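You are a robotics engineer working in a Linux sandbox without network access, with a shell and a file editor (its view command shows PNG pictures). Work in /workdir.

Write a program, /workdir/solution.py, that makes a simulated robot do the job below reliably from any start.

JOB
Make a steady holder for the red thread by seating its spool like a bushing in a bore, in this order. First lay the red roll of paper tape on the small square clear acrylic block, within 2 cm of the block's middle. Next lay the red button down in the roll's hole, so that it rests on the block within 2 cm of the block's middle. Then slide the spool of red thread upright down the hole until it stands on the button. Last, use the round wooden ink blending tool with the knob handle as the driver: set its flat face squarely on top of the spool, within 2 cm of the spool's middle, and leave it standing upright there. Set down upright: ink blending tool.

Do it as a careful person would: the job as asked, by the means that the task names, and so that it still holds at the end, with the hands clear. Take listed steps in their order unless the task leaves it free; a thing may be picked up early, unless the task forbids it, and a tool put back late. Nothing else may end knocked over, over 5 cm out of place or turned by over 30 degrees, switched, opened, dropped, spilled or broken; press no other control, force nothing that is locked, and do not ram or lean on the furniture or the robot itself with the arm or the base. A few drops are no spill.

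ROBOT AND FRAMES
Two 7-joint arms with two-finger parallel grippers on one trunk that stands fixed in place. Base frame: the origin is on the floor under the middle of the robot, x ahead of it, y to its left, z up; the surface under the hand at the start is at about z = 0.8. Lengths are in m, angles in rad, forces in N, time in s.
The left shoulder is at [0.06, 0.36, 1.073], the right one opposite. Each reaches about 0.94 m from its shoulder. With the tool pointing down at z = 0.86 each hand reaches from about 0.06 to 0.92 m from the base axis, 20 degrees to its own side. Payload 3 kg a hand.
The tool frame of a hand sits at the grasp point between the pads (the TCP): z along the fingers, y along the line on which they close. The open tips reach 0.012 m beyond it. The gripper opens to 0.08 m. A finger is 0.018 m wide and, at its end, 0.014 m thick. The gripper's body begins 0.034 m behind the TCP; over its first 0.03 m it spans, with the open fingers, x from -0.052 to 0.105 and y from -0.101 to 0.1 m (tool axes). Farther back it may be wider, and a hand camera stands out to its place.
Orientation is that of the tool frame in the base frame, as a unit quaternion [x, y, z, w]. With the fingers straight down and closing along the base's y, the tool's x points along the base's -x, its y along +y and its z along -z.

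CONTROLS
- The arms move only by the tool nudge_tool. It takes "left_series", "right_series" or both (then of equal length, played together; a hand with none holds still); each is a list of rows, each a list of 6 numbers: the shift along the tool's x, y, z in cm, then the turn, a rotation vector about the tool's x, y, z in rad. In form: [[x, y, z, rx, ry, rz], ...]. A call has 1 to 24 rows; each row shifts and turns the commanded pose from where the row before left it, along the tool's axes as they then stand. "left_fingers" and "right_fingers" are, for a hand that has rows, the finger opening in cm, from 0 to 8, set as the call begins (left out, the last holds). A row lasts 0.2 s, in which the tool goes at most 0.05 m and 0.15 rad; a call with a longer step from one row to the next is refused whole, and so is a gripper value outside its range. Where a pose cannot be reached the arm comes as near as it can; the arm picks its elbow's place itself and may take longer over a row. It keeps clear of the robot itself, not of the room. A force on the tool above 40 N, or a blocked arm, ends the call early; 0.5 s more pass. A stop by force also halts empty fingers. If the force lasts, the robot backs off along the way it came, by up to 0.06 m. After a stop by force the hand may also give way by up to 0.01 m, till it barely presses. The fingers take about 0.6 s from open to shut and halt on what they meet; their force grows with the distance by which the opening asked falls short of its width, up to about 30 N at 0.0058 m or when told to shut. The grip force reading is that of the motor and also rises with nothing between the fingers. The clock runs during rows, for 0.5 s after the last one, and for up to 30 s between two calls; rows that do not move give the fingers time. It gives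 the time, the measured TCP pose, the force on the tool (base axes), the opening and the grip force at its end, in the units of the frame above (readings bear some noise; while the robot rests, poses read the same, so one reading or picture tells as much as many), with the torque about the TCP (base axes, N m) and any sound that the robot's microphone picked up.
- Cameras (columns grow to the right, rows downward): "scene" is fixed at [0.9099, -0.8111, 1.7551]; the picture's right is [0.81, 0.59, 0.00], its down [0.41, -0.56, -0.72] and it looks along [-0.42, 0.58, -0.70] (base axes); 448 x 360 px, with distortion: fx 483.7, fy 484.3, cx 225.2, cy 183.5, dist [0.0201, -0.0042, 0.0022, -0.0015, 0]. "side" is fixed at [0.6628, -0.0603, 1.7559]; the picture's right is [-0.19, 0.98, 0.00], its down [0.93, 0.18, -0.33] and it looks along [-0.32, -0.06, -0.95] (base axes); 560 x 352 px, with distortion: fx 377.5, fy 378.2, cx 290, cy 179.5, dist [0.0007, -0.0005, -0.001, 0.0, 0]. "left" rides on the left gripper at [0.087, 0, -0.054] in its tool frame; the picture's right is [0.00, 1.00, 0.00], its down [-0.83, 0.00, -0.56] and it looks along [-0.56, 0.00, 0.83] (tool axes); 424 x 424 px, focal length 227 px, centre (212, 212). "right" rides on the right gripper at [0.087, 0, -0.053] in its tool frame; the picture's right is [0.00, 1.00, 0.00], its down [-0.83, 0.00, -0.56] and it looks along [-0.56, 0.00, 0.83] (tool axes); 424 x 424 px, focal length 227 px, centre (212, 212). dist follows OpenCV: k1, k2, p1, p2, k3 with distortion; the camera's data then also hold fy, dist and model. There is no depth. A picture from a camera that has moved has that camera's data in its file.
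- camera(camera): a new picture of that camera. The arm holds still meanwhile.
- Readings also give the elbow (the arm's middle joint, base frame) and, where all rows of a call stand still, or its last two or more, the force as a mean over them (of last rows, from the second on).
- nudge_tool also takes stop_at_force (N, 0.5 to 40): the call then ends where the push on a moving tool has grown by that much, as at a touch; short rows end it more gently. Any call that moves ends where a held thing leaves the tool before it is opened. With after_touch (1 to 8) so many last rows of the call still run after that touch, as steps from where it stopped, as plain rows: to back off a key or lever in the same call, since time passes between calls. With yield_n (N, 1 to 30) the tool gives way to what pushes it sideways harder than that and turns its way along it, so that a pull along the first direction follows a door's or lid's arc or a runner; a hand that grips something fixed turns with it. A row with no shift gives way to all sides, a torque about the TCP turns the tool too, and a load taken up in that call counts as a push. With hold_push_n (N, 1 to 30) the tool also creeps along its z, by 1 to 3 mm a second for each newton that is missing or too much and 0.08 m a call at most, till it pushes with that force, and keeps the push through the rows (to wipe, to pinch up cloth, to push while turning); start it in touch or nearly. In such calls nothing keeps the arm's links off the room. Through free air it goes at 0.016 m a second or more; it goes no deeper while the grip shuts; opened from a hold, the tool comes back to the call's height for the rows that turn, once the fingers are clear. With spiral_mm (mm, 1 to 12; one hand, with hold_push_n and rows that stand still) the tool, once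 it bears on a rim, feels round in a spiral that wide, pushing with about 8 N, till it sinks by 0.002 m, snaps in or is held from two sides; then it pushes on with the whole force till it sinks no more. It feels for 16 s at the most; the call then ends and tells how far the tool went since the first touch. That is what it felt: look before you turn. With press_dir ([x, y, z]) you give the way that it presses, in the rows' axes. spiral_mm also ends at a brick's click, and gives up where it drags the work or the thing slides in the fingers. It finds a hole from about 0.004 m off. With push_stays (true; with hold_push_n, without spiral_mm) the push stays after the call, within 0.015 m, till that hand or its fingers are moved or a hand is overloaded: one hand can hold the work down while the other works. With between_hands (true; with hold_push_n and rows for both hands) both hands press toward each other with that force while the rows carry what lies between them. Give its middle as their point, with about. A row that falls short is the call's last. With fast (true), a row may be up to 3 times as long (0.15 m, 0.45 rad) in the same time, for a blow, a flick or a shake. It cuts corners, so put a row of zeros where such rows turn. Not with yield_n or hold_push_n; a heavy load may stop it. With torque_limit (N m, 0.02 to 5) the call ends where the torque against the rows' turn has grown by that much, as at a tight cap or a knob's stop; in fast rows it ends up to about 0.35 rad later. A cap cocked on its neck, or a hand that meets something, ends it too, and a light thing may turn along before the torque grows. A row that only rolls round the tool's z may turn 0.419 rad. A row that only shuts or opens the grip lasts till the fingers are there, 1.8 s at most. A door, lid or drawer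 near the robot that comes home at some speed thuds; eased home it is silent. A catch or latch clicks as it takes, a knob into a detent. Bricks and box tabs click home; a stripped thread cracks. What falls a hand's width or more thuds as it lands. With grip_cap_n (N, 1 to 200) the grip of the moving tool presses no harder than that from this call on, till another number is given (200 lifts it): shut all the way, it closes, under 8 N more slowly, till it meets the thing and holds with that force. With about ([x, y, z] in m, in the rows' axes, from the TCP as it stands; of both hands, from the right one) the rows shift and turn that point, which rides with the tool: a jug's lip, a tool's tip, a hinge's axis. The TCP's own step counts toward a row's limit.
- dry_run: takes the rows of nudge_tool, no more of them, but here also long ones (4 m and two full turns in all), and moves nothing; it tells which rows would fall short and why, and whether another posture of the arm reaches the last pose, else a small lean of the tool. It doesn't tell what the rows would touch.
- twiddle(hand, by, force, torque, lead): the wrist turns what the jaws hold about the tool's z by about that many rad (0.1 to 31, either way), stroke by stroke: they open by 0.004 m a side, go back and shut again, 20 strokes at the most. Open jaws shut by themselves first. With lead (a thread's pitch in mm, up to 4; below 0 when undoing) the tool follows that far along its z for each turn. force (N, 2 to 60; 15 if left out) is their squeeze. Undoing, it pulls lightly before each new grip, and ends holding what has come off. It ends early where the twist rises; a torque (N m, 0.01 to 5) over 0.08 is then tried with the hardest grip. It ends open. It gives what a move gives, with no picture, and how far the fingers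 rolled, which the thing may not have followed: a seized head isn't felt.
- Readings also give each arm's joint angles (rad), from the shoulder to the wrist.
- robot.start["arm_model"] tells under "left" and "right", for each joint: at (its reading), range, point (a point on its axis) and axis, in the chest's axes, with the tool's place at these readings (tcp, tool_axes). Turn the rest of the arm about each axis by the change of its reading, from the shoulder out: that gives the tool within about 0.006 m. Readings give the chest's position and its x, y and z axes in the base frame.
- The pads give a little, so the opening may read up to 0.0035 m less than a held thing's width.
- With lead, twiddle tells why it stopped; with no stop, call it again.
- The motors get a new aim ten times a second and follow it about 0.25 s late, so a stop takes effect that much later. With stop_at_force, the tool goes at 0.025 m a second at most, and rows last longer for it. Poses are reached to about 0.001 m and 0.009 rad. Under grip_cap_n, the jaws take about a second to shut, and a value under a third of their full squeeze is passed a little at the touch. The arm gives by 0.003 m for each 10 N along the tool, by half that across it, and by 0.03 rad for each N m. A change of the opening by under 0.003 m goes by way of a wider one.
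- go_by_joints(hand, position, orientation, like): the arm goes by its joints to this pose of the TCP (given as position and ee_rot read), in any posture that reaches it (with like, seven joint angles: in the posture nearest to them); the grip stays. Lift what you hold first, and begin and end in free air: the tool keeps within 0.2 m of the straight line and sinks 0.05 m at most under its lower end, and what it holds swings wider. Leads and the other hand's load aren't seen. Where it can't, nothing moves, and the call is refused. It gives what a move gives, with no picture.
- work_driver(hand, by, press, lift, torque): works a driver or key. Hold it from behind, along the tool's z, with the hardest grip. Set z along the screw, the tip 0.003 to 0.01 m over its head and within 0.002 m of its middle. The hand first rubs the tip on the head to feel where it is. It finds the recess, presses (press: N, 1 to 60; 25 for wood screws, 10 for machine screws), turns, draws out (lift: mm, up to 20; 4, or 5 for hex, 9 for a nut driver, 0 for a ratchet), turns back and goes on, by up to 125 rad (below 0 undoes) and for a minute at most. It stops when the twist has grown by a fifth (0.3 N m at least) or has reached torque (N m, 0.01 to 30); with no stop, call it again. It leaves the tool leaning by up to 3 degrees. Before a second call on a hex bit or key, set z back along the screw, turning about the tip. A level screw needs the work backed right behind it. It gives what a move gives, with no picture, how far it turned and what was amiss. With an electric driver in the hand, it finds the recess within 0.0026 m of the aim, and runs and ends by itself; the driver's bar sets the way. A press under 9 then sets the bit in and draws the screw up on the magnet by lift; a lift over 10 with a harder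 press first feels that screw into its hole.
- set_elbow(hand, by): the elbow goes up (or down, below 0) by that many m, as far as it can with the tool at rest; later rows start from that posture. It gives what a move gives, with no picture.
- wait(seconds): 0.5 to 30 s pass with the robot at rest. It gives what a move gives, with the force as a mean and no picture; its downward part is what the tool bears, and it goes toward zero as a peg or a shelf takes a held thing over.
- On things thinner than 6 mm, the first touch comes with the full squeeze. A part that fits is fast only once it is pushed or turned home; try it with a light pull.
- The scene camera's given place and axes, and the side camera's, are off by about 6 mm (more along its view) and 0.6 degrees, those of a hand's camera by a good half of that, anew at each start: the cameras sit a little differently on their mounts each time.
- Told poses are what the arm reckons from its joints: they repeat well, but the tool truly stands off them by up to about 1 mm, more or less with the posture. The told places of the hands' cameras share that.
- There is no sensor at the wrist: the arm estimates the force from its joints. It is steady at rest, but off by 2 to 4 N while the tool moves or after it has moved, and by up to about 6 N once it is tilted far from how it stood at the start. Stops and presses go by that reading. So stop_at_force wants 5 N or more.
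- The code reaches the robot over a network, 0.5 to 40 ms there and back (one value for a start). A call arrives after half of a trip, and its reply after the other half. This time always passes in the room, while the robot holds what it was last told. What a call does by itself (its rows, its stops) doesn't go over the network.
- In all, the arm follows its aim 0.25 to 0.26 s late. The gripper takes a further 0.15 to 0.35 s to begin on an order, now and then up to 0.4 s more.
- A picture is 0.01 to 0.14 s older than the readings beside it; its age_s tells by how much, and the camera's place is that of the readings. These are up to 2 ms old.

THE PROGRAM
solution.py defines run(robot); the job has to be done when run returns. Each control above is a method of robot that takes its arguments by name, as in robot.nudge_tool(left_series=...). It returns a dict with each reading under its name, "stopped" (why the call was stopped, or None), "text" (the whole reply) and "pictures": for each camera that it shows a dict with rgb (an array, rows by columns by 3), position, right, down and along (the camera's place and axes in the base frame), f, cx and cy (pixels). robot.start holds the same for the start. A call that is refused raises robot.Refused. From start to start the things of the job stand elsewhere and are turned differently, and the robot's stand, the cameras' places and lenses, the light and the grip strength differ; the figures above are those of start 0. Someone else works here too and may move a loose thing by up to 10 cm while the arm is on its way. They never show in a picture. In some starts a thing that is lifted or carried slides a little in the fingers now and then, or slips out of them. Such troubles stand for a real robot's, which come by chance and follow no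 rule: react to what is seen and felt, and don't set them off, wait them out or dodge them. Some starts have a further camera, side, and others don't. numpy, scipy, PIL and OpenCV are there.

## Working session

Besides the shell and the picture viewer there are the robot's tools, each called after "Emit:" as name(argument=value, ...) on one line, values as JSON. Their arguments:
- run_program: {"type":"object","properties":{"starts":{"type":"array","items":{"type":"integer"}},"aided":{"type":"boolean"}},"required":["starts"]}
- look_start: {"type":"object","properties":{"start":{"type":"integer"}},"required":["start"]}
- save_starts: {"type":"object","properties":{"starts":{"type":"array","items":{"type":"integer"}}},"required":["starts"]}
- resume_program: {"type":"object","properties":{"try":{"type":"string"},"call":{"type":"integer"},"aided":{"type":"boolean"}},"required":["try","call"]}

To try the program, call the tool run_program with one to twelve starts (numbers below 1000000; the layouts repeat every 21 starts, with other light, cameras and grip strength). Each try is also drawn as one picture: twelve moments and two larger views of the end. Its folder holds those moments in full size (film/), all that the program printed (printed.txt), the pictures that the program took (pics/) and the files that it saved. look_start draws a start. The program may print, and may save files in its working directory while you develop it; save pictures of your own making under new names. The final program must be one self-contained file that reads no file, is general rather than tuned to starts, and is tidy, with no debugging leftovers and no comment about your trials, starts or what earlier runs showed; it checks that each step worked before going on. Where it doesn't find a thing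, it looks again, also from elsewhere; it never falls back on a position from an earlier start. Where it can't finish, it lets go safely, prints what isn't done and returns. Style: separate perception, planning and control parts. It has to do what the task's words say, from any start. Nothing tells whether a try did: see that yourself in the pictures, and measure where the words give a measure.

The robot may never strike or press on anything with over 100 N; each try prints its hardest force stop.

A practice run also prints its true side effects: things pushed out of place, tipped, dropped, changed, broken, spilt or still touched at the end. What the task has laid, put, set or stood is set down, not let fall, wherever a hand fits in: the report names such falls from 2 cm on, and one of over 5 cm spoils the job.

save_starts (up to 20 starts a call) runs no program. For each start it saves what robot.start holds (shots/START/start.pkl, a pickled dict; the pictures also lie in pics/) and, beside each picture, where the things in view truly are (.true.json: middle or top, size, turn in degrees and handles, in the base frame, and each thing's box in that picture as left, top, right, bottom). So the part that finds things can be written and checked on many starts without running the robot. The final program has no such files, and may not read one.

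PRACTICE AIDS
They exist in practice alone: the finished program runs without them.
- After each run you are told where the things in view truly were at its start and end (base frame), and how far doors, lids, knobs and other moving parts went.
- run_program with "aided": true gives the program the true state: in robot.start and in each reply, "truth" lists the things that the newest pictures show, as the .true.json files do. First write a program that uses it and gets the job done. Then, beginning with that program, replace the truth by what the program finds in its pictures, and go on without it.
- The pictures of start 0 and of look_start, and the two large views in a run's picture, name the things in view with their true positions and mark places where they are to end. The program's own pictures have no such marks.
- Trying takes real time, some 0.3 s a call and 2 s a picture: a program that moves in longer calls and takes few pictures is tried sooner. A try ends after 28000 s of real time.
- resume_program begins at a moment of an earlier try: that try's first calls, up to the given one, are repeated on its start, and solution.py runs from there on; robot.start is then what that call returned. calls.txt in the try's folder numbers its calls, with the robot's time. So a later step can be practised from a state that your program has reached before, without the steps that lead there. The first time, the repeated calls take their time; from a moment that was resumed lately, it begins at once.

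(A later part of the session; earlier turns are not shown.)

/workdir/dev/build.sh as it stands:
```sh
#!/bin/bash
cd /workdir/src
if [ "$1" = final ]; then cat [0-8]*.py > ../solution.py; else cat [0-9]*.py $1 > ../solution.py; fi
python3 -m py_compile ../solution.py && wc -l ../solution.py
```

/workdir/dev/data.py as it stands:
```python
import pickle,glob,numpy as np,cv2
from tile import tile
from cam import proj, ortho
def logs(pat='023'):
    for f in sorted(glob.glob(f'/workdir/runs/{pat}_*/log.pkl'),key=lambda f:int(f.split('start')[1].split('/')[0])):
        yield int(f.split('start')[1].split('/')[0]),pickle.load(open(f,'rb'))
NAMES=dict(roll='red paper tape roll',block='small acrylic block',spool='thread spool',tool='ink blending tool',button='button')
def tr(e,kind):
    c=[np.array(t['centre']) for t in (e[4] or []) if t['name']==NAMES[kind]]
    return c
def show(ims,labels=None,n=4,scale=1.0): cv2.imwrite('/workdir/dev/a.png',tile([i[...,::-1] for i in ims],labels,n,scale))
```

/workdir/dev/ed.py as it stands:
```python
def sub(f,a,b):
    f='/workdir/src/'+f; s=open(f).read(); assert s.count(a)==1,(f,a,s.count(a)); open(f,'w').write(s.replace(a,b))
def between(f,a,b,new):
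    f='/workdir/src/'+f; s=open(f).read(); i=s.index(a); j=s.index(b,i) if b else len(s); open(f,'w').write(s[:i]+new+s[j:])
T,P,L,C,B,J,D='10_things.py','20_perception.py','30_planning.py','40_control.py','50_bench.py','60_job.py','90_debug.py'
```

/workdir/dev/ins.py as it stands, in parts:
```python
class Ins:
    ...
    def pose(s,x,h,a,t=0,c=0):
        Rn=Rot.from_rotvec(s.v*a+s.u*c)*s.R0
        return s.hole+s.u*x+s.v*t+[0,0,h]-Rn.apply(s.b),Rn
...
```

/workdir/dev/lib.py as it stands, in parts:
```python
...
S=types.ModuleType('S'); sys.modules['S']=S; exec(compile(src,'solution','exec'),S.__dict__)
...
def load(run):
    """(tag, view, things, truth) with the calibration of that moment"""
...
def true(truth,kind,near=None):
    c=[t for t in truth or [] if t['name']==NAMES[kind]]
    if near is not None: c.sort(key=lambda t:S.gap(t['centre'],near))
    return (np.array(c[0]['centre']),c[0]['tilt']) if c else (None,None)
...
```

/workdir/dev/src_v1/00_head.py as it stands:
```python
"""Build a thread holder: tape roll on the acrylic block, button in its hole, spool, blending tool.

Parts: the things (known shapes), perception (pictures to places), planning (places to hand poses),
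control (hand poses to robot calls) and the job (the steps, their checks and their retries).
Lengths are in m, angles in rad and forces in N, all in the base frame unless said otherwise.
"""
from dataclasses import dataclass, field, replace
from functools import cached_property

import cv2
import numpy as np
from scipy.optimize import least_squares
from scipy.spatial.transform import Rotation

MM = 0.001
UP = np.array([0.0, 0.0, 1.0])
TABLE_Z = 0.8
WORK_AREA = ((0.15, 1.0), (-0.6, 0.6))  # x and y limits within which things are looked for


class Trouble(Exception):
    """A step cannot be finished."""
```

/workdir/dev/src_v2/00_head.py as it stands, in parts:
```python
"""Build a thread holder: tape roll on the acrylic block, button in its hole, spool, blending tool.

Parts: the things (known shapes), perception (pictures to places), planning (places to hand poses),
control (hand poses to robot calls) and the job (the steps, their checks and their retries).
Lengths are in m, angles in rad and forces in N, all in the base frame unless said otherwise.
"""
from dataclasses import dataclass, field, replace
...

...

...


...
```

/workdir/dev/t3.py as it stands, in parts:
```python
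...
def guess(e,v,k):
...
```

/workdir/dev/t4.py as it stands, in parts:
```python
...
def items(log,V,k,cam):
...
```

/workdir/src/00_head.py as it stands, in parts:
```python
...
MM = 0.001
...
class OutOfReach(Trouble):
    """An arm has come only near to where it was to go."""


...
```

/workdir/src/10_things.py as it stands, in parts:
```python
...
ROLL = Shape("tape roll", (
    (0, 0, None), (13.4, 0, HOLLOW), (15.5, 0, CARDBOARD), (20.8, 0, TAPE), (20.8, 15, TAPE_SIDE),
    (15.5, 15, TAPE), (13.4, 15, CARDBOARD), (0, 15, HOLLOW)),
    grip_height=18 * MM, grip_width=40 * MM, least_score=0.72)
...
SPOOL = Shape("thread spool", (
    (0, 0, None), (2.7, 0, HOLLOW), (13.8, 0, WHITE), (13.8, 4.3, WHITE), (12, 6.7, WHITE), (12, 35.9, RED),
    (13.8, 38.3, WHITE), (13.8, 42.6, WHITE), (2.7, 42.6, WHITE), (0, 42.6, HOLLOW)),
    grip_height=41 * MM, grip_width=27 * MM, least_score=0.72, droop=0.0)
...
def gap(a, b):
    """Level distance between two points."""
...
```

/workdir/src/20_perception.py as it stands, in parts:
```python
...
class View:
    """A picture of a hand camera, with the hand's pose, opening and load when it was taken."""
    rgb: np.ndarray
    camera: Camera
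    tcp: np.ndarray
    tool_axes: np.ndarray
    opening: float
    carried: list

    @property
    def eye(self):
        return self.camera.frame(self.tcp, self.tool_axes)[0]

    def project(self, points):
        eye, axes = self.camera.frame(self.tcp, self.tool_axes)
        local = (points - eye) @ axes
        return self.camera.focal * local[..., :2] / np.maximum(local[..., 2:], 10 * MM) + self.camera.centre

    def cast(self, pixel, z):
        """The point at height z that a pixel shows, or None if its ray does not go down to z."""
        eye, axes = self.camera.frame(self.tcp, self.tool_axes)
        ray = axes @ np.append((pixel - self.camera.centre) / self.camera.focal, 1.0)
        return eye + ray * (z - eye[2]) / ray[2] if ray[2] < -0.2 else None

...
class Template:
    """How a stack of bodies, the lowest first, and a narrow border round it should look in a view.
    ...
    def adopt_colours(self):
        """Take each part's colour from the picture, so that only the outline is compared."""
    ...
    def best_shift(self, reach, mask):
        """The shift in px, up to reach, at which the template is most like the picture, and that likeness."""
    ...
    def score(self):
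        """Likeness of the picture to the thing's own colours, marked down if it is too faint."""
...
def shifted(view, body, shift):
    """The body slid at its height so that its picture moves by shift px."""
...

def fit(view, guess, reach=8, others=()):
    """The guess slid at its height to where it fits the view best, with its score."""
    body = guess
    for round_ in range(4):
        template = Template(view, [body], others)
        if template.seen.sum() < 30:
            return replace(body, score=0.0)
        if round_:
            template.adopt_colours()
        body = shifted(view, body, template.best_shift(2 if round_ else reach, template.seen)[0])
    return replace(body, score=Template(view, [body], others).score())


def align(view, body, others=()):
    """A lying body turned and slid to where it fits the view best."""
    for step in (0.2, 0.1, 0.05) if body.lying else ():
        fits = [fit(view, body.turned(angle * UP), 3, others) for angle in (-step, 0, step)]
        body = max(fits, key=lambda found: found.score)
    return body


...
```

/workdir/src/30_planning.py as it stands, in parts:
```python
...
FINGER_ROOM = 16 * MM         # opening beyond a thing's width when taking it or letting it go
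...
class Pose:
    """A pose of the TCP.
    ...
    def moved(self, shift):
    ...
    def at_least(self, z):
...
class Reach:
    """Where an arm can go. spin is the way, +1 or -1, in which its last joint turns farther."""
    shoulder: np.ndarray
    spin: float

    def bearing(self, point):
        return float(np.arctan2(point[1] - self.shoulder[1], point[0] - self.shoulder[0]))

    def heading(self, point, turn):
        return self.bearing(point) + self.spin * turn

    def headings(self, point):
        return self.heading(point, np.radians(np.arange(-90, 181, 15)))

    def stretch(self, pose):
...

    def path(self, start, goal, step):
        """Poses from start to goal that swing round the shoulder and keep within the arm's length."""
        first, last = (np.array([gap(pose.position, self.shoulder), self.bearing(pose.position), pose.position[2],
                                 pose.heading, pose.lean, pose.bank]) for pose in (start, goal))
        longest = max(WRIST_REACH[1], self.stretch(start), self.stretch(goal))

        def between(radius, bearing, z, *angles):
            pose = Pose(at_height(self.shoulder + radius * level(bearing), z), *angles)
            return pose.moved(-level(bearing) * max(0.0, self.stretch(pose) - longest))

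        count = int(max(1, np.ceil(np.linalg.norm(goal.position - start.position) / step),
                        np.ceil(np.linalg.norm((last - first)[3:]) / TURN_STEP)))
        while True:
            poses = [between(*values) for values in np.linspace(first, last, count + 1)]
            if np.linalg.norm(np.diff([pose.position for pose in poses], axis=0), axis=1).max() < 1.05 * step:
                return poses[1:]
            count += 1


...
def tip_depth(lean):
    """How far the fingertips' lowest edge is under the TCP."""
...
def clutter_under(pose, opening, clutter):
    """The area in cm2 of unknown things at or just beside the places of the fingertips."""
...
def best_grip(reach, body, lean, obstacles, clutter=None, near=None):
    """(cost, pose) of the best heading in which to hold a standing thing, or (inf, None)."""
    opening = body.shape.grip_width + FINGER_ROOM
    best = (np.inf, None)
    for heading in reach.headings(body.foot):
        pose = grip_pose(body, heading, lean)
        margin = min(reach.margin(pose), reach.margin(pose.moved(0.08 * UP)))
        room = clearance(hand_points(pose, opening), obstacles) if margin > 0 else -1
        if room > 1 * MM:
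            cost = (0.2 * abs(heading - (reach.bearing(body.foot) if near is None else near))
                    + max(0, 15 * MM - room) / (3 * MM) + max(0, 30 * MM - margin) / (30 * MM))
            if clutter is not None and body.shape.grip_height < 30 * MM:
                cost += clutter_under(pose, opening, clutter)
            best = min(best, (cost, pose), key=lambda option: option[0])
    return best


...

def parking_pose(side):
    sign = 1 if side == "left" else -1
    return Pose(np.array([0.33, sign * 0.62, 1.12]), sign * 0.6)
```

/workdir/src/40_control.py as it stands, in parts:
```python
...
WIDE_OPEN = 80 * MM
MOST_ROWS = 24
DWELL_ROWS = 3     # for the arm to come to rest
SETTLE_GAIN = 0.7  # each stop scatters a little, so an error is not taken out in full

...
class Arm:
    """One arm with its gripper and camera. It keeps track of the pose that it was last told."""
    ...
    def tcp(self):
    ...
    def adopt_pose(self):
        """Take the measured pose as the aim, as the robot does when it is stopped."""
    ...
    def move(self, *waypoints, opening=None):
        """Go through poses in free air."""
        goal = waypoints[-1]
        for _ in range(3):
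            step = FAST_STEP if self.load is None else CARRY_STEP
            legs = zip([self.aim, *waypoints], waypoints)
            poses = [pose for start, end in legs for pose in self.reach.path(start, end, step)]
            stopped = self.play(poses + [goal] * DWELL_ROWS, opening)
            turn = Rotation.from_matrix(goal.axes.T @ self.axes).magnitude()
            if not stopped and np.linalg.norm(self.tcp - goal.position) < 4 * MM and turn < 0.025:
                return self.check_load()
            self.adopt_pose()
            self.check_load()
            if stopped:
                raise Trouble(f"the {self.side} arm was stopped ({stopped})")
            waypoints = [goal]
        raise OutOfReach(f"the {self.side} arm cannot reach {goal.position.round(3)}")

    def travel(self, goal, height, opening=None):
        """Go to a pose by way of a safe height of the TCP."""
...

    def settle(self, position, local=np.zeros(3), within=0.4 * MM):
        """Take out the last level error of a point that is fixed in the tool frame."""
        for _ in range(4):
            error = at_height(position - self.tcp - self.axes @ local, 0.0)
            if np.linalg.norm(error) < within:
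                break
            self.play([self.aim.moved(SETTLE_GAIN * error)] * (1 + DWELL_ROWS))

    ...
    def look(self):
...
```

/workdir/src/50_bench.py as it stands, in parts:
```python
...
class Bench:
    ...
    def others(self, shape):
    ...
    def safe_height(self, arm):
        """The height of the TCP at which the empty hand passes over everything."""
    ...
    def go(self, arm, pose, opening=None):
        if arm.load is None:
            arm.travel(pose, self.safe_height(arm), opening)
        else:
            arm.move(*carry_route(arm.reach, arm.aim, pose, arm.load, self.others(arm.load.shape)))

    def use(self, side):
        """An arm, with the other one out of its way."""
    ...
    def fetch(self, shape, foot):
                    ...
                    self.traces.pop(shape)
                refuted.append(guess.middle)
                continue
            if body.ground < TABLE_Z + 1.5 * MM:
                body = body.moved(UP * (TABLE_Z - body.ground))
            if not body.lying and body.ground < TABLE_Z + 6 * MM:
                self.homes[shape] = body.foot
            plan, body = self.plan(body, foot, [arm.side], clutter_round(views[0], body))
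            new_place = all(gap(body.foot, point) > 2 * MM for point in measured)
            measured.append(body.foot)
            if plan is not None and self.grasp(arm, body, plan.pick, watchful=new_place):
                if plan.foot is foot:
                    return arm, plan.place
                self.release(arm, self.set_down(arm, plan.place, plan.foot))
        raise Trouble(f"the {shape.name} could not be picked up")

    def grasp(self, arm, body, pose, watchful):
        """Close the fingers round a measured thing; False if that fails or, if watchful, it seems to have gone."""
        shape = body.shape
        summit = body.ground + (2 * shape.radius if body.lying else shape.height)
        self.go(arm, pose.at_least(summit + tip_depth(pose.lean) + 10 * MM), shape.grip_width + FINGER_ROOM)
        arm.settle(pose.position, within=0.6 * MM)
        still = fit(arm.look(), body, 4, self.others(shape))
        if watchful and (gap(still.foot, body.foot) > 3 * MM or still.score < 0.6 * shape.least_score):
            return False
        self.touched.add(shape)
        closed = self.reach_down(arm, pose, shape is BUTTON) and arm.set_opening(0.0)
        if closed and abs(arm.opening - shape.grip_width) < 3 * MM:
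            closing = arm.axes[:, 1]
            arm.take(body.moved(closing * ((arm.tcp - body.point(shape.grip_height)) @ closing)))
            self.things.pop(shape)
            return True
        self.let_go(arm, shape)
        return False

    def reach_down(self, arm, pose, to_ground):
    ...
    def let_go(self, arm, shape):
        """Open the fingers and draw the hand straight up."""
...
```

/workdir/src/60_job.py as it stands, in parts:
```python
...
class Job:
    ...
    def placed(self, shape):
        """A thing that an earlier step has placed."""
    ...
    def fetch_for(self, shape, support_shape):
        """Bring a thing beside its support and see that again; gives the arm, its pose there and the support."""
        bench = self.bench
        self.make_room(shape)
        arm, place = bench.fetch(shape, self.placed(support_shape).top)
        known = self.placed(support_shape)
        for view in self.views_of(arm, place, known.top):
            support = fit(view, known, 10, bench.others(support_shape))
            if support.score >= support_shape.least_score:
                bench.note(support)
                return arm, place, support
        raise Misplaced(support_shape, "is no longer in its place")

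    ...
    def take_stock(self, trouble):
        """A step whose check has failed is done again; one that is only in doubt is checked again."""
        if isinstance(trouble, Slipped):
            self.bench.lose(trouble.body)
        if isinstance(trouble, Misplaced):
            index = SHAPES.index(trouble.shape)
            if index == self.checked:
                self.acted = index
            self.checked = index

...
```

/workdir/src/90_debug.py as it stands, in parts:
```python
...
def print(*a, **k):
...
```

View /workdir/runs/042_start111/film.png

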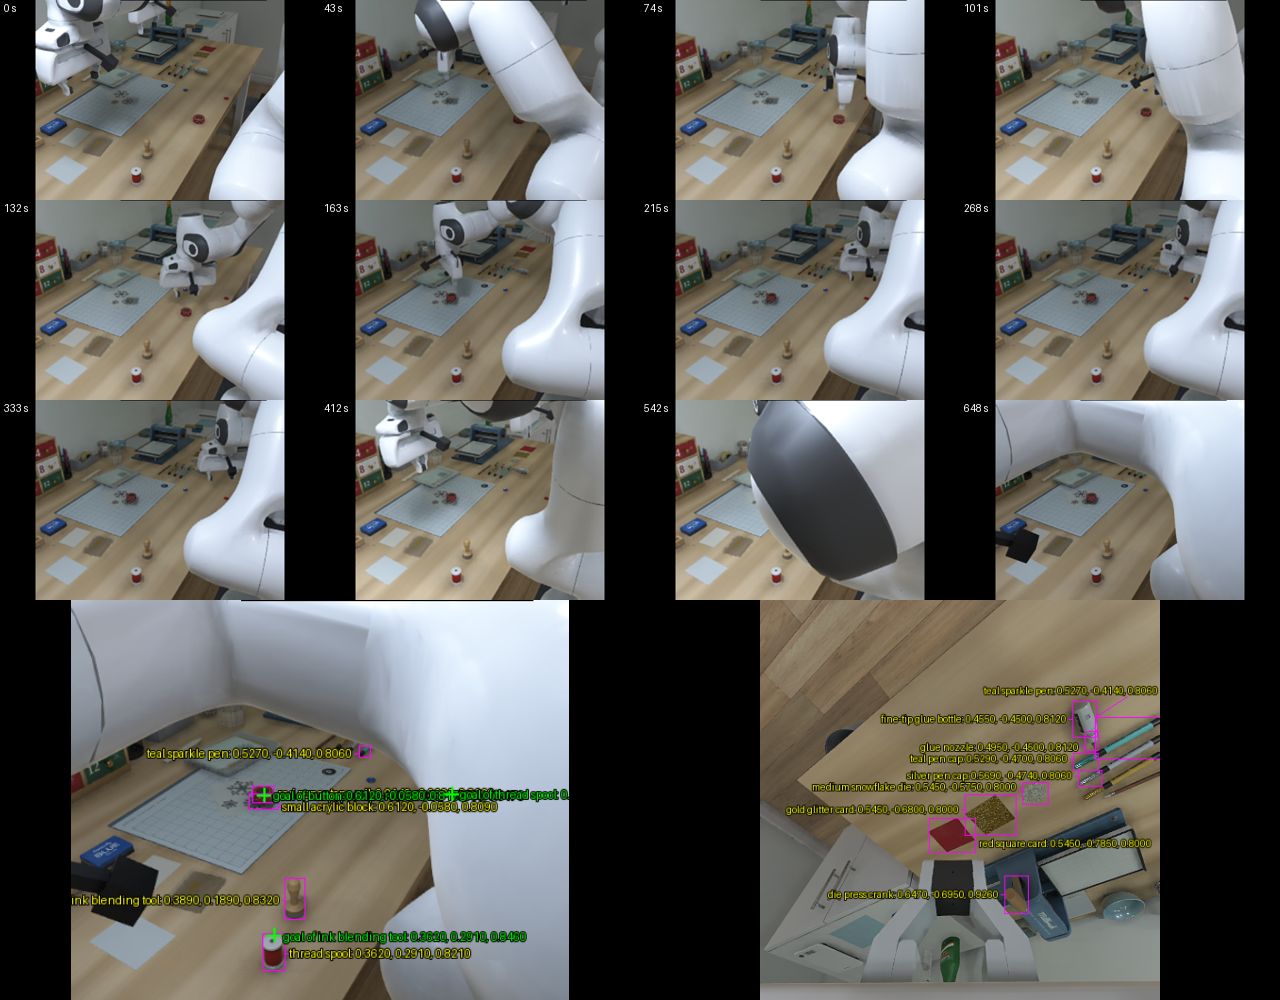

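```bash
cd /workdir/dev; cat > t52.py <<'E'
import pickle,glob,numpy as np,sys
np.set_printoptions(precision=2,suppress=True,linewidth=200)
for d in sorted(sum([glob.glob(f'/workdir/runs/{p}*/log.pkl') for p in sys.argv[1:]],[])):
    log=pickle.load(open(d,'rb'))
    out=[]
    for s in('left','right'):
        E=np.array([e[3][s+'_elbow'] for e in log]); J=np.array([e[3][s+'_joint angles'] for e in log])
        i=E[:,2].argmin()
        out.append(f"{s[0]} min {E[i]} at {log[i][0][:22]:22s} last {E[-1][2]:.2f}")
    print(d.split('/')[-2],' | '.join(out))
E
python3 t52.py 039 040 043
cat > /workdir/solution.py <<'E'
import numpy as np
def run(robot):
    s=robot.start
    for k in ('left_position','left_ee_rot','left_joint angles','left_elbow','right_position'): print(k,s[k])
    print(s['text'][:900])
    print([ (np.round(r,2).tolist()) for r in s['arm_model']['left']['range']] if 'arm_model' in s else '')
    for by in (0.1,0.3):
        r=robot.set_elbow(hand='left',by=by)
        print(r['text'][:400]); print(r['time'],r['left_position'],r['left_joint angles'],r['left_elbow'])
E
```

```text
039_start10 l min [0.33 0.28 1.25] at 81 lay_button/fetch_fo last 1.32 | r min [ 0.25 -0.31  1.34] at 11 work/survey         last 1.37
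039_start18 l min [0.32 0.26 1.25] at 17 lay_roll/find_block last 1.36 | r min [ 0.31 -0.27  1.26] at 130 lay_button/fetch_f last 1.32
040_start15 l min [0.22 0.09 1.16] at 72 fetch/grasp         last 1.27 | r min [ 0.25 -0.33  1.34] at 11 work/survey         last 1.38
040_start16 l min [0.36 0.26 1.17] at 50 go_on/lay_roll      last 1.24 | r min [ 0.25 -0.31  1.34] at 11 work/survey         last 1.37
040_start17 l min [0.31 0.19 1.2 ] at 23 fetch/calibrate     last 1.27 | r min [ 0.25 -0.32  1.34] at 11 work/survey         last 1.38
040_start19 l min [0.34 0.25 1.2 ] at 239 stand_tool/fetch_f last 1.26 | r min [ 0.32 -0.28  1.26] at 130 lay_button/fetch_f last 1.35
040_start2 l min [0.35 0.25 1.17] at 19 lay_roll/find_block last 1.38 | r min [ 0.33 -0.29  1.24] at 147 lay_button/fetch_f last 1.29
040_start20 l min [0.34 0.24 1.19] at 99 lay_button/fetch_fo last 1.24 | r min [ 0.25 -0.32  1.34] at 11 work/survey         last 1.38
040_start3 l min [0.35 0.25 1.18] at 73 lay_button/fetch_fo last 1.25 | r min [ 0.25 -0.32  1.34] at 11 work/survey         last 1.38
043_start110 l min [0.31 0.19 1.2 ] at 23 fetch/calibrate     last 1.30 | r min [ 0.29 -0.27  1.29] at 680 lay_button/fetch_f last 1.38
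043_start111 l min [0.33 0.26 1.22] at 99 lay_button/fetch_fo last 1.38 | r min [ 0.18 -0.08  1.2 ] at 120 fetch/calibrate    last 1.35
043_start112 l min [0.38 0.3  1.11] at 121 go_on/seat_spool   last 1.18 | r min [ 0.25 -0.32  1.34] at 11 work/survey         last 1.38
```

Emit:
resume_program(try="042_start111", call=86)

```text
start 111: the program ran to its end; ended at 176 s after 2 calls; force stops 0; side effects: none; picture: runs/044_start111/film.png
truly, at the start (base frame, m): red paper tape roll middle [0.317, -0.061, 0.807], turned 175.0 degrees; small acrylic block middle [0.612, -0.058, 0.809], turned -75.0 degrees; button middle [0.274, -0.264, 0.802], turned 49.0 degrees; thread spool middle [0.362, 0.291, 0.821], turned -41.0 degrees; ink blending tool middle [0.389, 0.189, 0.832], turned 159.0 degrees; large acrylic block middle [0.555, 0.225, 0.806], turned -82.0 degrees; white background card middle [0.57, 0.35, 0.8], turned -94.0 degrees; medium silver snowflake middle [0.627, -0.047, 0.804], turned -88.0 degrees; large silver snowflake middle [0.684, -0.084, 0.804], turned -33.0 degrees; white card panel middle [0.668, -0.055, 0.804], turned -129.0 degrees; grid paper pad middle [0.674, -0.061, 0.802], turned -90.0 degrees; small silver snowflake middle [0.669, -0.017, 0.804], turned -67.0 degrees; cream note card middle [0.655, 0.225, 0.8], turned -87.0 degrees; button middle [0.455, -0.25, 0.802], turned -90.0 degrees; noel stamp middle [0.735, 0.32, 0.813], turned -100.0 degrees; aqua snowflake middle [0.782, -0.228, 0.817], turned -77.0 degrees
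truly, at the end (base frame, m): red paper tape roll middle [0.614, -0.06, 0.822], turned 99.0 degrees; small acrylic block middle [0.612, -0.058, 0.809], turned -75.0 degrees; button middle [0.274, -0.264, 0.802], turned 49.0 degrees; thread spool middle [0.362, 0.291, 0.821], turned -41.0 degrees; ink blending tool middle [0.389, 0.189, 0.832], turned 159.0 degrees; button middle [0.455, -0.25, 0.802], turned -90.0 degrees; fine-tip glue bottle middle [0.455, -0.45, 0.812], turned -90.0 degrees; glue nozzle middle [0.495, -0.45, 0.812], turned -90.0 degrees; teal sparkle pen middle [0.527, -0.414, 0.806], turned 92.0 degrees; silver sparkle pen middle [0.564, -0.418, 0.806], turned 95.0 degrees; teal pen cap middle [0.529, -0.47, 0.806], turned 92.0 degrees; gold sparkle pen middle [0.601, -0.422, 0.806], turned 98.0 degrees; silver pen cap middle [0.569, -0.474, 0.806], turned 95.0 degrees; wax picker middle [0.635, -0.397, 0.804], turned -3.0 degrees; die press crank middle [0.647, -0.695, 0.926], turned to 0.0 degrees (shut 0.0, open 1440.0); gold pen cap middle [0.608, -0.477, 0.806], turned 98.0 degrees
truly, parts that move: third advent drawer slides from 0 (shut) to 92 (open) mm: 0 at the start, 0 to 0 on the way, 0 at the end; second advent drawer slides from 0 (shut) to 92 (open) mm: 0 at the start, 0 to 0 on the way, 0 at the end; die press crank turns from 0 (shut) to 1440 (open) degrees: 0 at the start, 0 to 0 on the way, 0 at the end
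left_position [0.3039, -0.2599, 0.8925]
left_ee_rot [0.667, 0.745, -0.001, 0.001]
left_joint angles [-1.515, -0.625, 2.649, 1.737, 0.372, 0.869, -0.487]
left_elbow [0.0851, 0.114, 1.2871]
right_position [0.3307, -0.6195, 1.12]
time: 174.1
left_position: [0.3039, -0.2599, 0.8925]
left_ee_rot: [0.667, 0.745, -0.001, 0.001]
left_contact_force: [1.0, 0.7, 1.0]
left_ft_torque: [-0.13, 0.1, -0.07]
left_width: 0.0796
left_finger_force: 0.0
left_joint angles: [-1.515, -0.625, 2.649, 1.737, 0.372, 0.869, -0.487]
left_elbow: [0.0851, 0.114, 1.2871]
left hand out of reach, approached as far as the arm can: row 1 (row 1: the arm would meet the other arm; short by 0.017 m and 0.105 rad)
right_position: [0.3307, -0.6195, 1.12]
right_ee_rot: [0.296, 0.955, 0.0, 0.0]
right_contact_force: [-0.4, 1.4, -1.1]
right_ft_torque: [-0.17, -0.01, 0.05]
right_width: 0.0
right_finger_force: 19.3
right_joint angles: [-0.325, -0.618, -0.374, 2.494, -0.227, 1.241, 0.042]
right_elbow: [-0.064, -0.35, 1.375]
left joints allow a turn about the tool's z of: [3.142, 0.0]
chest position: [0.0001, 0.0001, 1.0729]
chest axes: [[1.0, 0.0, 0.0], [0.0
[[-2.86, 2.86], [-1.73, 1.73], [-2.86, 2.86], [0.1, 3.04], [-2.86, 2.86], [-0.58, 3.12], [-3.65, 2.08]]
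time: 175.1
left_position: [0.3039, -0.2602, 0.8928]
left_ee_rot: [0.667, 0.745, -0.001, 0.002]
left_contact_force: [1.3, 1.5, 2.0]
left_ft_torque: [-0.16, 0.08, -0.25]
left_width: 0.0796
left_finger_force: 0.0
left_joint angles: [-1.642, -0.592, 2.798, 1.742, 0.253, 0.846, -0.417]
left_elbow: [0.1051, 0.1221, 1.2921]
left hand out of reach, approached as far as the arm can: row 1
right_position: 
175.1 [0.3039, -0.2602, 0.8928] [-1.642, -0.592, 2.798, 1.742, 0.253, 0.846, -0.417] [0.1051, 0.1221, 1.2921]
time: 176.0
left_position: [0.3038, -0.2602, 0.8927]
left_ee_rot: [0.667, 0.745, -0.002, 0.002]
left_contact_force: [1.4, 2.2, 2.5]
left_ft_torque: [-0.24, 0.12, -0.22]
left_width: 0.0796
left_finger_force: 0.1
left_joint angles: [-1.642, -0.592, 2.798, 1.742, 0.255, 0.846, -0.419]
left_elbow: [0.1051, 0.1221, 1.2921]
left hand out of reach, approached as far as the arm can: row 1
right_position: 
176.0 [0.3038, -0.2602, 0.8927] [-1.642, -0.592, 2.798, 1.742, 0.255, 0.846, -0.419] [0.1051, 0.1221, 1.2921]
```

```bash
cd /workdir/dev; cat > t53.py <<'E'
import pickle,glob,numpy as np,sys
np.set_printoptions(precision=2,suppress=True,linewidth=200)
for d in sorted(sum([glob.glob(f'/workdir/runs/{p}*/log.pkl') for p in sys.argv[1:]],[])):
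    log=pickle.load(open(d,'rb'))
    out=[]
    for s in('left','right'):
        J=np.array([e[3][s+'_joint angles'] for e in log])
        i=np.abs(J[:,2]).argmax()
        out.append(f"{s[0]} {J[i]} {log[i][0][:18]:18s} last j3 {J[-1][2]:.2f}")
    print(d.split('/')[-2],' | '.join(out))
E
python3 t53.py 039 040 043
cd /workdir; cat src/[0-4]*.py > solution.py; cat >> solution.py <<'E'
def run(robot):
    s=robot.start
    arm=Arm.__new__(Arm); arm.robot=robot; arm.side='left'; arm.readings=s; arm.load=None
    arm.reach=Reach(np.array([.06,.36,1.073]),-1.); arm.aim=Pose(arm.tcp,-1.4); arm.adopt_pose()
    def show(t): print(t,arm.readings['time'],arm.tcp,arm.readings['left_joint angles'],arm.readings['left_elbow'],[l for l in arm.readings['text'].split('\n') if 'reach' in l])
    def go(p):
        try: arm.move(p)
        except Trouble as t: print(t)
        show('go')
    home=Pose(np.array([.5,.3,1.08]),0.)
    go(arm.aim.at_least(1.0)); go(home)
    arm.readings=robot.go_by_joints(hand='left',position=arm.tcp.tolist(),orientation=arm.readings['left_ee_rot'],like=[0,0,0,2,0,1,0]); show('joints'); arm.adopt_pose()
    for h in (-1.25,-2.9,-4.2,-2.0,-0.3,0.4):
        go(Pose(np.array([.274,-.264,.89]),h))
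    go(Pose(np.array([.274,-.264,.89]),-1.25))
    go(home)
E
```

```text
039_start10 l [-2.02 -0.47  2.51  1.65  0.3   1.12 -3.32] 143 inspect/measur last j3 2.51 | r [-0.27 -0.63 -0.42  2.49 -0.26  1.25  0.06] 15 lay_roll/find_b last j3 -0.41
039_start18 l [-0.04 -0.71 -0.61  2.48 -0.4   1.3   0.2 ] 25 fetch/calibrate last j3 -0.60 | r [-0.24 -0.48  0.95  2.73  0.55  0.8   1.18] 168 fetch/measure  last j3 0.50
040_start15 l [-0.08  0.77  1.03  1.45 -0.67  1.29 -2.8 ] 150 inspect/measur last j3 1.03 | r [-0.43 -0.6  -0.28  2.5  -0.17  1.23 -0.01] 15 lay_roll/find_b last j3 -0.28
040_start16 l [-0.29  0.59  1.06  1.97 -0.63  0.95 -1.69] 82 fetch/whereabou last j3 0.49 | r [-0.28 -0.63 -0.41  2.49 -0.26  1.25  0.06] 15 lay_roll/find_b last j3 -0.41
040_start17 l [-0.11  0.78  1.06  1.47 -0.69  1.29 -2.78] 180 inspect/measur last j3 1.06 | r [-0.33 -0.61 -0.37  2.49 -0.22  1.24  0.04] 15 lay_roll/find_b last j3 -0.37
040_start19 l [-0.17  0.49  0.88  2.12 -0.55  0.78 -0.68] 207 fetch/measure  last j3 0.58 | r [ 0.21 -0.29  0.65  2.67  0.27  0.72  1.38] 186 fetch/measure  last j3 -0.62
040_start2 l [ 0.2   1.05  0.6   0.94 -0.23  1.2  -1.33] 19 lay_roll/find_b last j3 0.10 | r [-0.23  0.66  0.8   1.45 -0.48  1.23 -2.88] 203 inspect/measur last j3 0.80
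040_start20 l [-2.   -0.92  2.48  1.33  0.59  1.07 -1.77] 152 stand_tool/fet last j3 2.17 | r [-0.39 -0.6  -0.32  2.49 -0.19  1.23  0.01] 15 lay_roll/find_b last j3 -0.32
040_start3 l [ 0.28  0.92  0.86  1.45 -0.74  1.11 -2.64] 23 fetch/calibrate last j3 0.39 | r [-0.34 -0.61 -0.37  2.49 -0.22  1.24  0.03] 15 lay_roll/find_b last j3 -0.36
043_start110 l [ 0.39  0.99  0.86  1.31 -0.76  1.18 -2.66] 23 fetch/calibrate last j3 0.55 | r [-0.16  0.13  0.62  2.47 -0.14  0.57 -3.04] 670 fetch/measure  last j3 -0.15
043_start111 l [-0.17  0.08  1.3   2.55 -0.14  0.57 -1.98] 25 fetch/calibrate last j3 0.26 | r [ 0.72  0.75  0.56  1.45 -0.43  1.06 -2.92] 127 fetch/measure  last j3 0.43
043_start112 l [-0.71  0.56  1.31  2.16 -0.69  0.95 -1.1 ] 457 fetch/measure  last j3 1.10 | r [-0.37 -0.61 -0.34  2.49 -0.2   1.24  0.02] 15 lay_roll/find_b last j3 -0.33
```

Emit:
resume_program(try="042_start111", call=86)

```text
start 111: the program ran to its end; ended at 215 s after 11 calls; force stops 0; side effects: none; picture: runs/045_start111/film.png
truly, at the start (base frame, m): red paper tape roll middle [0.317, -0.061, 0.807], turned 175.0 degrees; small acrylic block middle [0.612, -0.058, 0.809], turned -75.0 degrees; button middle [0.274, -0.264, 0.802], turned 49.0 degrees; thread spool middle [0.362, 0.291, 0.821], turned -41.0 degrees; ink blending tool middle [0.389, 0.189, 0.832], turned 159.0 degrees; large acrylic block middle [0.555, 0.225, 0.806], turned -82.0 degrees; white background card middle [0.57, 0.35, 0.8], turned -94.0 degrees; medium silver snowflake middle [0.627, -0.047, 0.804], turned -88.0 degrees; large silver snowflake middle [0.684, -0.084, 0.804], turned -33.0 degrees; white card panel middle [0.668, -0.055, 0.804], turned -129.0 degrees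; grid paper pad middle [0.674, -0.061, 0.802], turned -90.0 degrees; small silver snowflake middle [0.669, -0.017, 0.804], turned -67.0 degrees; cream note card middle [0.655, 0.225, 0.8], turned -87.0 degrees; button middle [0.455, -0.25, 0.802], turned -90.0 degrees; noel stamp middle [0.735, 0.32, 0.813], turned -100.0 degrees; aqua snowflake middle [0.782, -0.228, 0.817], turned -77.0 degrees
truly, at the end (base frame, m): red paper tape roll middle [0.614, -0.06, 0.822], turned 99.0 degrees; small acrylic block middle [0.612, -0.058, 0.809], turned -75.0 degrees; button middle [0.274, -0.264, 0.802], turned 49.0 degrees; thread spool middle [0.362, 0.291, 0.821], turned -41.0 degrees; ink blending tool middle [0.389, 0.189, 0.832], turned 159.0 degrees; large acrylic block middle [0.555, 0.225, 0.806], turned -82.0 degrees; white background card middle [0.57, 0.35, 0.8], turned -94.0 degrees; cream note card middle [0.655, 0.225, 0.8], turned -87.0 degrees; noel stamp middle [0.735, 0.32, 0.813], turned -100.0 degrees; fine-tip glue bottle middle [0.455, -0.45, 0.812], turned -90.0 degrees; blue ink pad lid middle [0.755, 0.225, 0.812], turned -95.0 degrees; art brush middle [0.515, 0.57, 0.805], turned -88.0 degrees; die press crank middle [0.647, -0.695, 0.926], turned to 0.0 degrees (shut 0.0, open 1440.0); blue ink pad middle [0.755, 0.225, 0.807], turned -95.0 degrees; glue nozzle middle [0.495, -0.45, 0.812], turned -90.0 degrees; medium snowflake die middle [0.545, -0.575, 0.8], turned -90.0 degrees
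truly, parts that move: die press crank turns from 0 (shut) to 1440 (open) degrees: 0 at the start, 0 to 0 on the way, 0 at the end
go 175.8 [ 0.3039 -0.2605  1.0003] [-1.314, -0.543, 2.382, 1.662, 0.412, 1.098, -0.508] [0.061, 0.1379, 1.313] []
go 180.2 [0.4993 0.2989 1.0806] [-1.909, 0.597, 2.173, 2.36, -0.522, 1.203, 0.564] [0.078, 0.5141, 1.3612] []
joints 184.6 [0.4996 0.2985 1.0808] [-0.054, -0.325, 0.183, 2.388, 0.056, 1.075, 0.094] [0.0371, 0.3441, 1.3979] []
go 189.1 [ 0.2755 -0.2651  0.8924] [0.742, 0.634, 0.565, 1.752, -0.421, 0.88, 0.248] [0.2091, 0.1628, 1.2858] []
go 192.9 [ 0.2758 -0.2654  0.8927] [0.522, 0.759, 0.845, 1.731, -0.675, 0.965, -1.258] [0.2521, 0.178, 1.2641] []
go 196.2 [ 0.2755 -0.2653  0.8925] [0.405, 0.878, 1.016, 1.717, -0.852, 1.047, -2.471] [0.281, 0.1891, 1.2421] []
go 200.8 [ 0.2758 -0.2654  0.8929] [0.644, 0.675, 0.684, 1.749, -0.524, 0.902, -0.443] [0.2271, 0.1699, 1.279] []
go 204.7 [ 0.2759 -0.266   0.8927] [0.881, 0.59, 0.401, 1.761, -0.284, 0.845, 1.115] [0.1871, 0.1551, 1.293] []
go 207.1 [ 0.2765 -0.2655  0.8924] [0.997, 0.567, 0.269, 1.768, -0.192, 0.827, 1.761] [0.1698, 0.149, 1.2969] []
go 210.8 [ 0.2754 -0.2652  0.8931] [0.735, 0.634, 0.574, 1.756, -0.429, 0.874, 0.257] [0.2099, 0.1639, 1.2869] []
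go 215.4 [0.4998 0.3005 1.0802] [-0.045, -0.321, 0.168, 2.386, 0.063, 1.077, 0.086] [0.0379, 0.3448, 1.399] []
```

```bash
cd /workdir/dev; cat > e60.py <<'E'
from ed import *
H='00_head.py'
sub(H,'''    """An arm has come only near to where it was to go."""
''','''    """An arm has come only near to the pose to which it was to go."""

    def __init__(self, side, pose):
        super().__init__(f"the {side} arm cannot reach {pose.position.round(3)}")
        self.side, self.pose = side, pose
''')
between(P,'def fit(view, guess','def align(','''def fit(view, guess, reach=8, others=(), base=()):
    """The guess slid at its height to where it fits the view best, with its score; its base slides along."""
    def template_of(body):
        return Template(view, [part.moved(body.foot - guess.foot) for part in base] + [body], others)

    body = guess
    for round_ in range(4):
        template = template_of(body)
        if template.seen.sum() < 30:
            return replace(body, score=0.0)
        if round_:
            template.adopt_colours()
        body = shifted(view, body, template.best_shift(2 if round_ else reach, template.seen)[0])
    return replace(body, score=template_of(body).score())


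''')
sub(L,'''    spin: float

''','''    spin: float
    setbacks: list = field(default_factory=list)  # poses in which the arm has failed

''')
sub(L,'''    def path(self, start''','''    def doubt(self, pose):
        """The cost of trying again where the arm has failed, higher for the same heading."""
        return sum(4 if abs(pose.heading - failed.heading) < 0.2 else 1 for failed in self.setbacks
                   if gap(pose.position, failed.position) < 30 * MM)

    def path(self, start''')
sub(L,'''(reach.bearing(body.foot) if near is None else near))
''','''(reach.bearing(body.foot) if near is None else near)) + reach.doubt(pose)
''')
sub(L,'cost += clutter_under(pose, opening, clutter)','cost += 3 * np.sqrt(clutter_under(pose, opening, clutter))')
sub(L,'''def parking_pose(side):''','''def easy_pose(side):
    """High in front of the shoulder, where the arm has room to change its posture."""
    return Pose(np.array([0.5, 0.3 if side == "left" else -0.3, 1.1]), 0.0)


def parking_pose(side):''')
sub(C,'''raise OutOfReach(f"the {self.side} arm cannot reach {goal.position.round(3)}")''','raise OutOfReach(self.side, goal)')
sub(C,'''    @property
    def carried(self):''','''    @property
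    def wound_up(self):
        """Whether the upper arm has rolled so far that the arm can no longer follow everywhere."""
        return abs(self.readings[self.side + "_joint angles"][2]) > MOST_ROLL

    @property
    def carried(self):''')
sub(C,'''    def settle(self''','''    def unwind(self):
        """Take up the posture nearest to that of the start, with the hand coming back to where it is."""
        with suppress(self.robot.Refused):
            self.readings = self.robot.go_by_joints(hand=self.side, position=self.tcp.tolist(),
                                                    orientation=list(self.readings[self.side + "_ee_rot"]),
                                                    like=list(self.robot.start[self.side + "_joint angles"]))
            self.adopt_pose()

    def settle(self''')
sub(C,'''MOST_ROWS = 24
''','''MOST_ROWS = 24
MOST_ROLL = 1.8    # of the third joint
''')
sub(B,'''        if arm.load is None:
            arm.travel(pose, self.safe_height(arm), opening)
''','''        if arm.load is None:
            if arm.wound_up:
                arm.travel(easy_pose(arm.side), self.safe_height(arm))
                arm.unwind()
            arm.travel(pose, self.safe_height(arm), opening)
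''')
sub(B,'''            new_place = all(gap(body.foot, point) > 2 * MM for point in measured)
''','''            again = any(gap(body.foot, point) < 2 * MM for point in measured)
''')
sub(B,'plan.pick, watchful=new_place)','plan.pick, again)')
between(B,'    def grasp(self','        self.touched.add','''    def grasp(self, arm, body, pose, again):
        """Close the fingers round a measured thing; False if that fails or if it seems to have gone.

        One that has again been measured in the same place is taken to be there, and the fingers keep closer to it.
        """
        shape = body.shape
        summit = body.ground + (2 * shape.radius if body.lying else shape.height)
        opening = shape.grip_width + FINGER_ROOM * (0.6 if again else 1.0)
        self.go(arm, pose.at_least(summit + tip_depth(pose.lean) + 10 * MM), opening)
        arm.settle(pose.position, within=0.6 * MM)
        if not again:
            still = fit(arm.look(), body, 4, self.others(shape))
            if gap(still.foot, body.foot) > 3 * MM or still.score < 0.6 * shape.least_score:
                return False
''')
sub(B,'''        self.let_go(arm, shape)
        return False
''','''        arm.reach.setbacks.append(pose)
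        self.let_go(arm, shape)
        return False
''')
sub(J,'''        known = self.placed(support_shape)
''','''        known, base = self.placed(support_shape), [self.placed(ROLL)] if support_shape is SPOOL else []
''')
sub(J,'fit(view, known, 10, bench.others(support_shape))','fit(view, known, 10, bench.others(support_shape), base)')
sub(J,'''        if isinstance(trouble, Slipped):''','''        if isinstance(trouble, OutOfReach):
            self.bench.reaches[trouble.side].setbacks.append(trouble.pose)
        if isinstance(trouble, Slipped):''')
E
python3 e60.py; cat > t54.py <<'E'
from lib import *
for d in sorted(sum([glob.glob(f'/workdir/runs/{p}*/log.pkl') for p in ('039','040','043')],[])):
    L=load(d.split('/')[-2]); n=0
    for tag,v,th,tr in L:
        if 'stand_tool/fetch_for' in tag and n<3:
            n+=1
            sp=th['thread spool']; oth=[b for k,b in th.items() if k!='thread spool']
            c=true(tr,'spool')[0]
            if c is None: c=sp.middle
            a=S.fit(v,sp,10,oth); b=S.fit(v,sp,10,oth,[th['tape roll']])
            sh=np.array([.003,-.002,0])
            e=S.fit(v,sp.moved(sh),10,oth,[th['tape roll'].moved(sh)])
            print(d.split('/')[-2],f'{a.score:.2f}',(a.middle-c)[:2]*1000,f'{b.score:.2f}',(b.middle-c)[:2]*1000,f'{e.score:.2f}',(e.middle-c)[:2]*1000)
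E
python3 t54.py
```

```text
039_start10 0.95 [ 0.06 -0.01] 0.95 [-0.03  0.17] 0.95 [-0.03  0.17]
039_start18 0.89 [-0.12  0.35] 0.95 [-0.12  0.1 ] 0.95 [-0.12  0.1 ]
040_start15 0.97 [ 0.93 -0.09] 0.96 [ 0.9 -0.1] 0.96 [ 0.9 -0.1]
040_start16 0.97 [-0.36 -0.75] 0.95 [-0.2  -0.65] 0.96 [-0.2  -0.65]
040_start17 0.96 [-1.1  -0.89] 0.95 [-0.87 -0.91] 0.95 [-0.87 -0.91]
040_start19 0.96 [0.12 0.74] 0.93 [0.08 0.83] 0.93 [0.08 0.83]
040_start2 0.87 [ 0.69 -0.32] 0.95 [ 0.58 -0.47] 0.95 [ 0.58 -0.47]
040_start20 0.96 [-0.6  -0.16] 0.95 [-0.53 -0.04] 0.95 [-0.53 -0.04]
040_start3 0.94 [-0.26 -0.09] 0.95 [-0.17 -0.04] 0.95 [-0.17 -0.04]
043_start110 -0.00 [6.22 1.82] 0.95 [ 0.41 -0.2 ] 0.95 [ 0.41 -0.2 ]
043_start110 -0.00 [7.52 2.92] 0.96 [0.35 0.11] 0.96 [0.35 0.11]
043_start110 0.78 [ 0.86 -0.07] 0.98 [0.19 0.32] 0.98 [0.19 0.31]
043_start111 0.90 [0.98 0.54] 0.96 [0.97 0.3 ] 0.96 [0.96 0.31]
043_start112 0.66 [0.03 0.02] 0.92 [ 0.1  -0.25] 0.92 [ 0.1  -0.26]
043_start112 0.46 [-0.52 -1.18] 0.94 [ 0.35 -0.11] 0.94 [ 0.35 -0.11]
043_start112 0.00 [-0.66  0.09] 0.96 [0.29 0.04] 0.96 [0.29 0.04]
```

```bash
cd /workdir; dev/build.sh
```

```text
1808 ../solution.py
```

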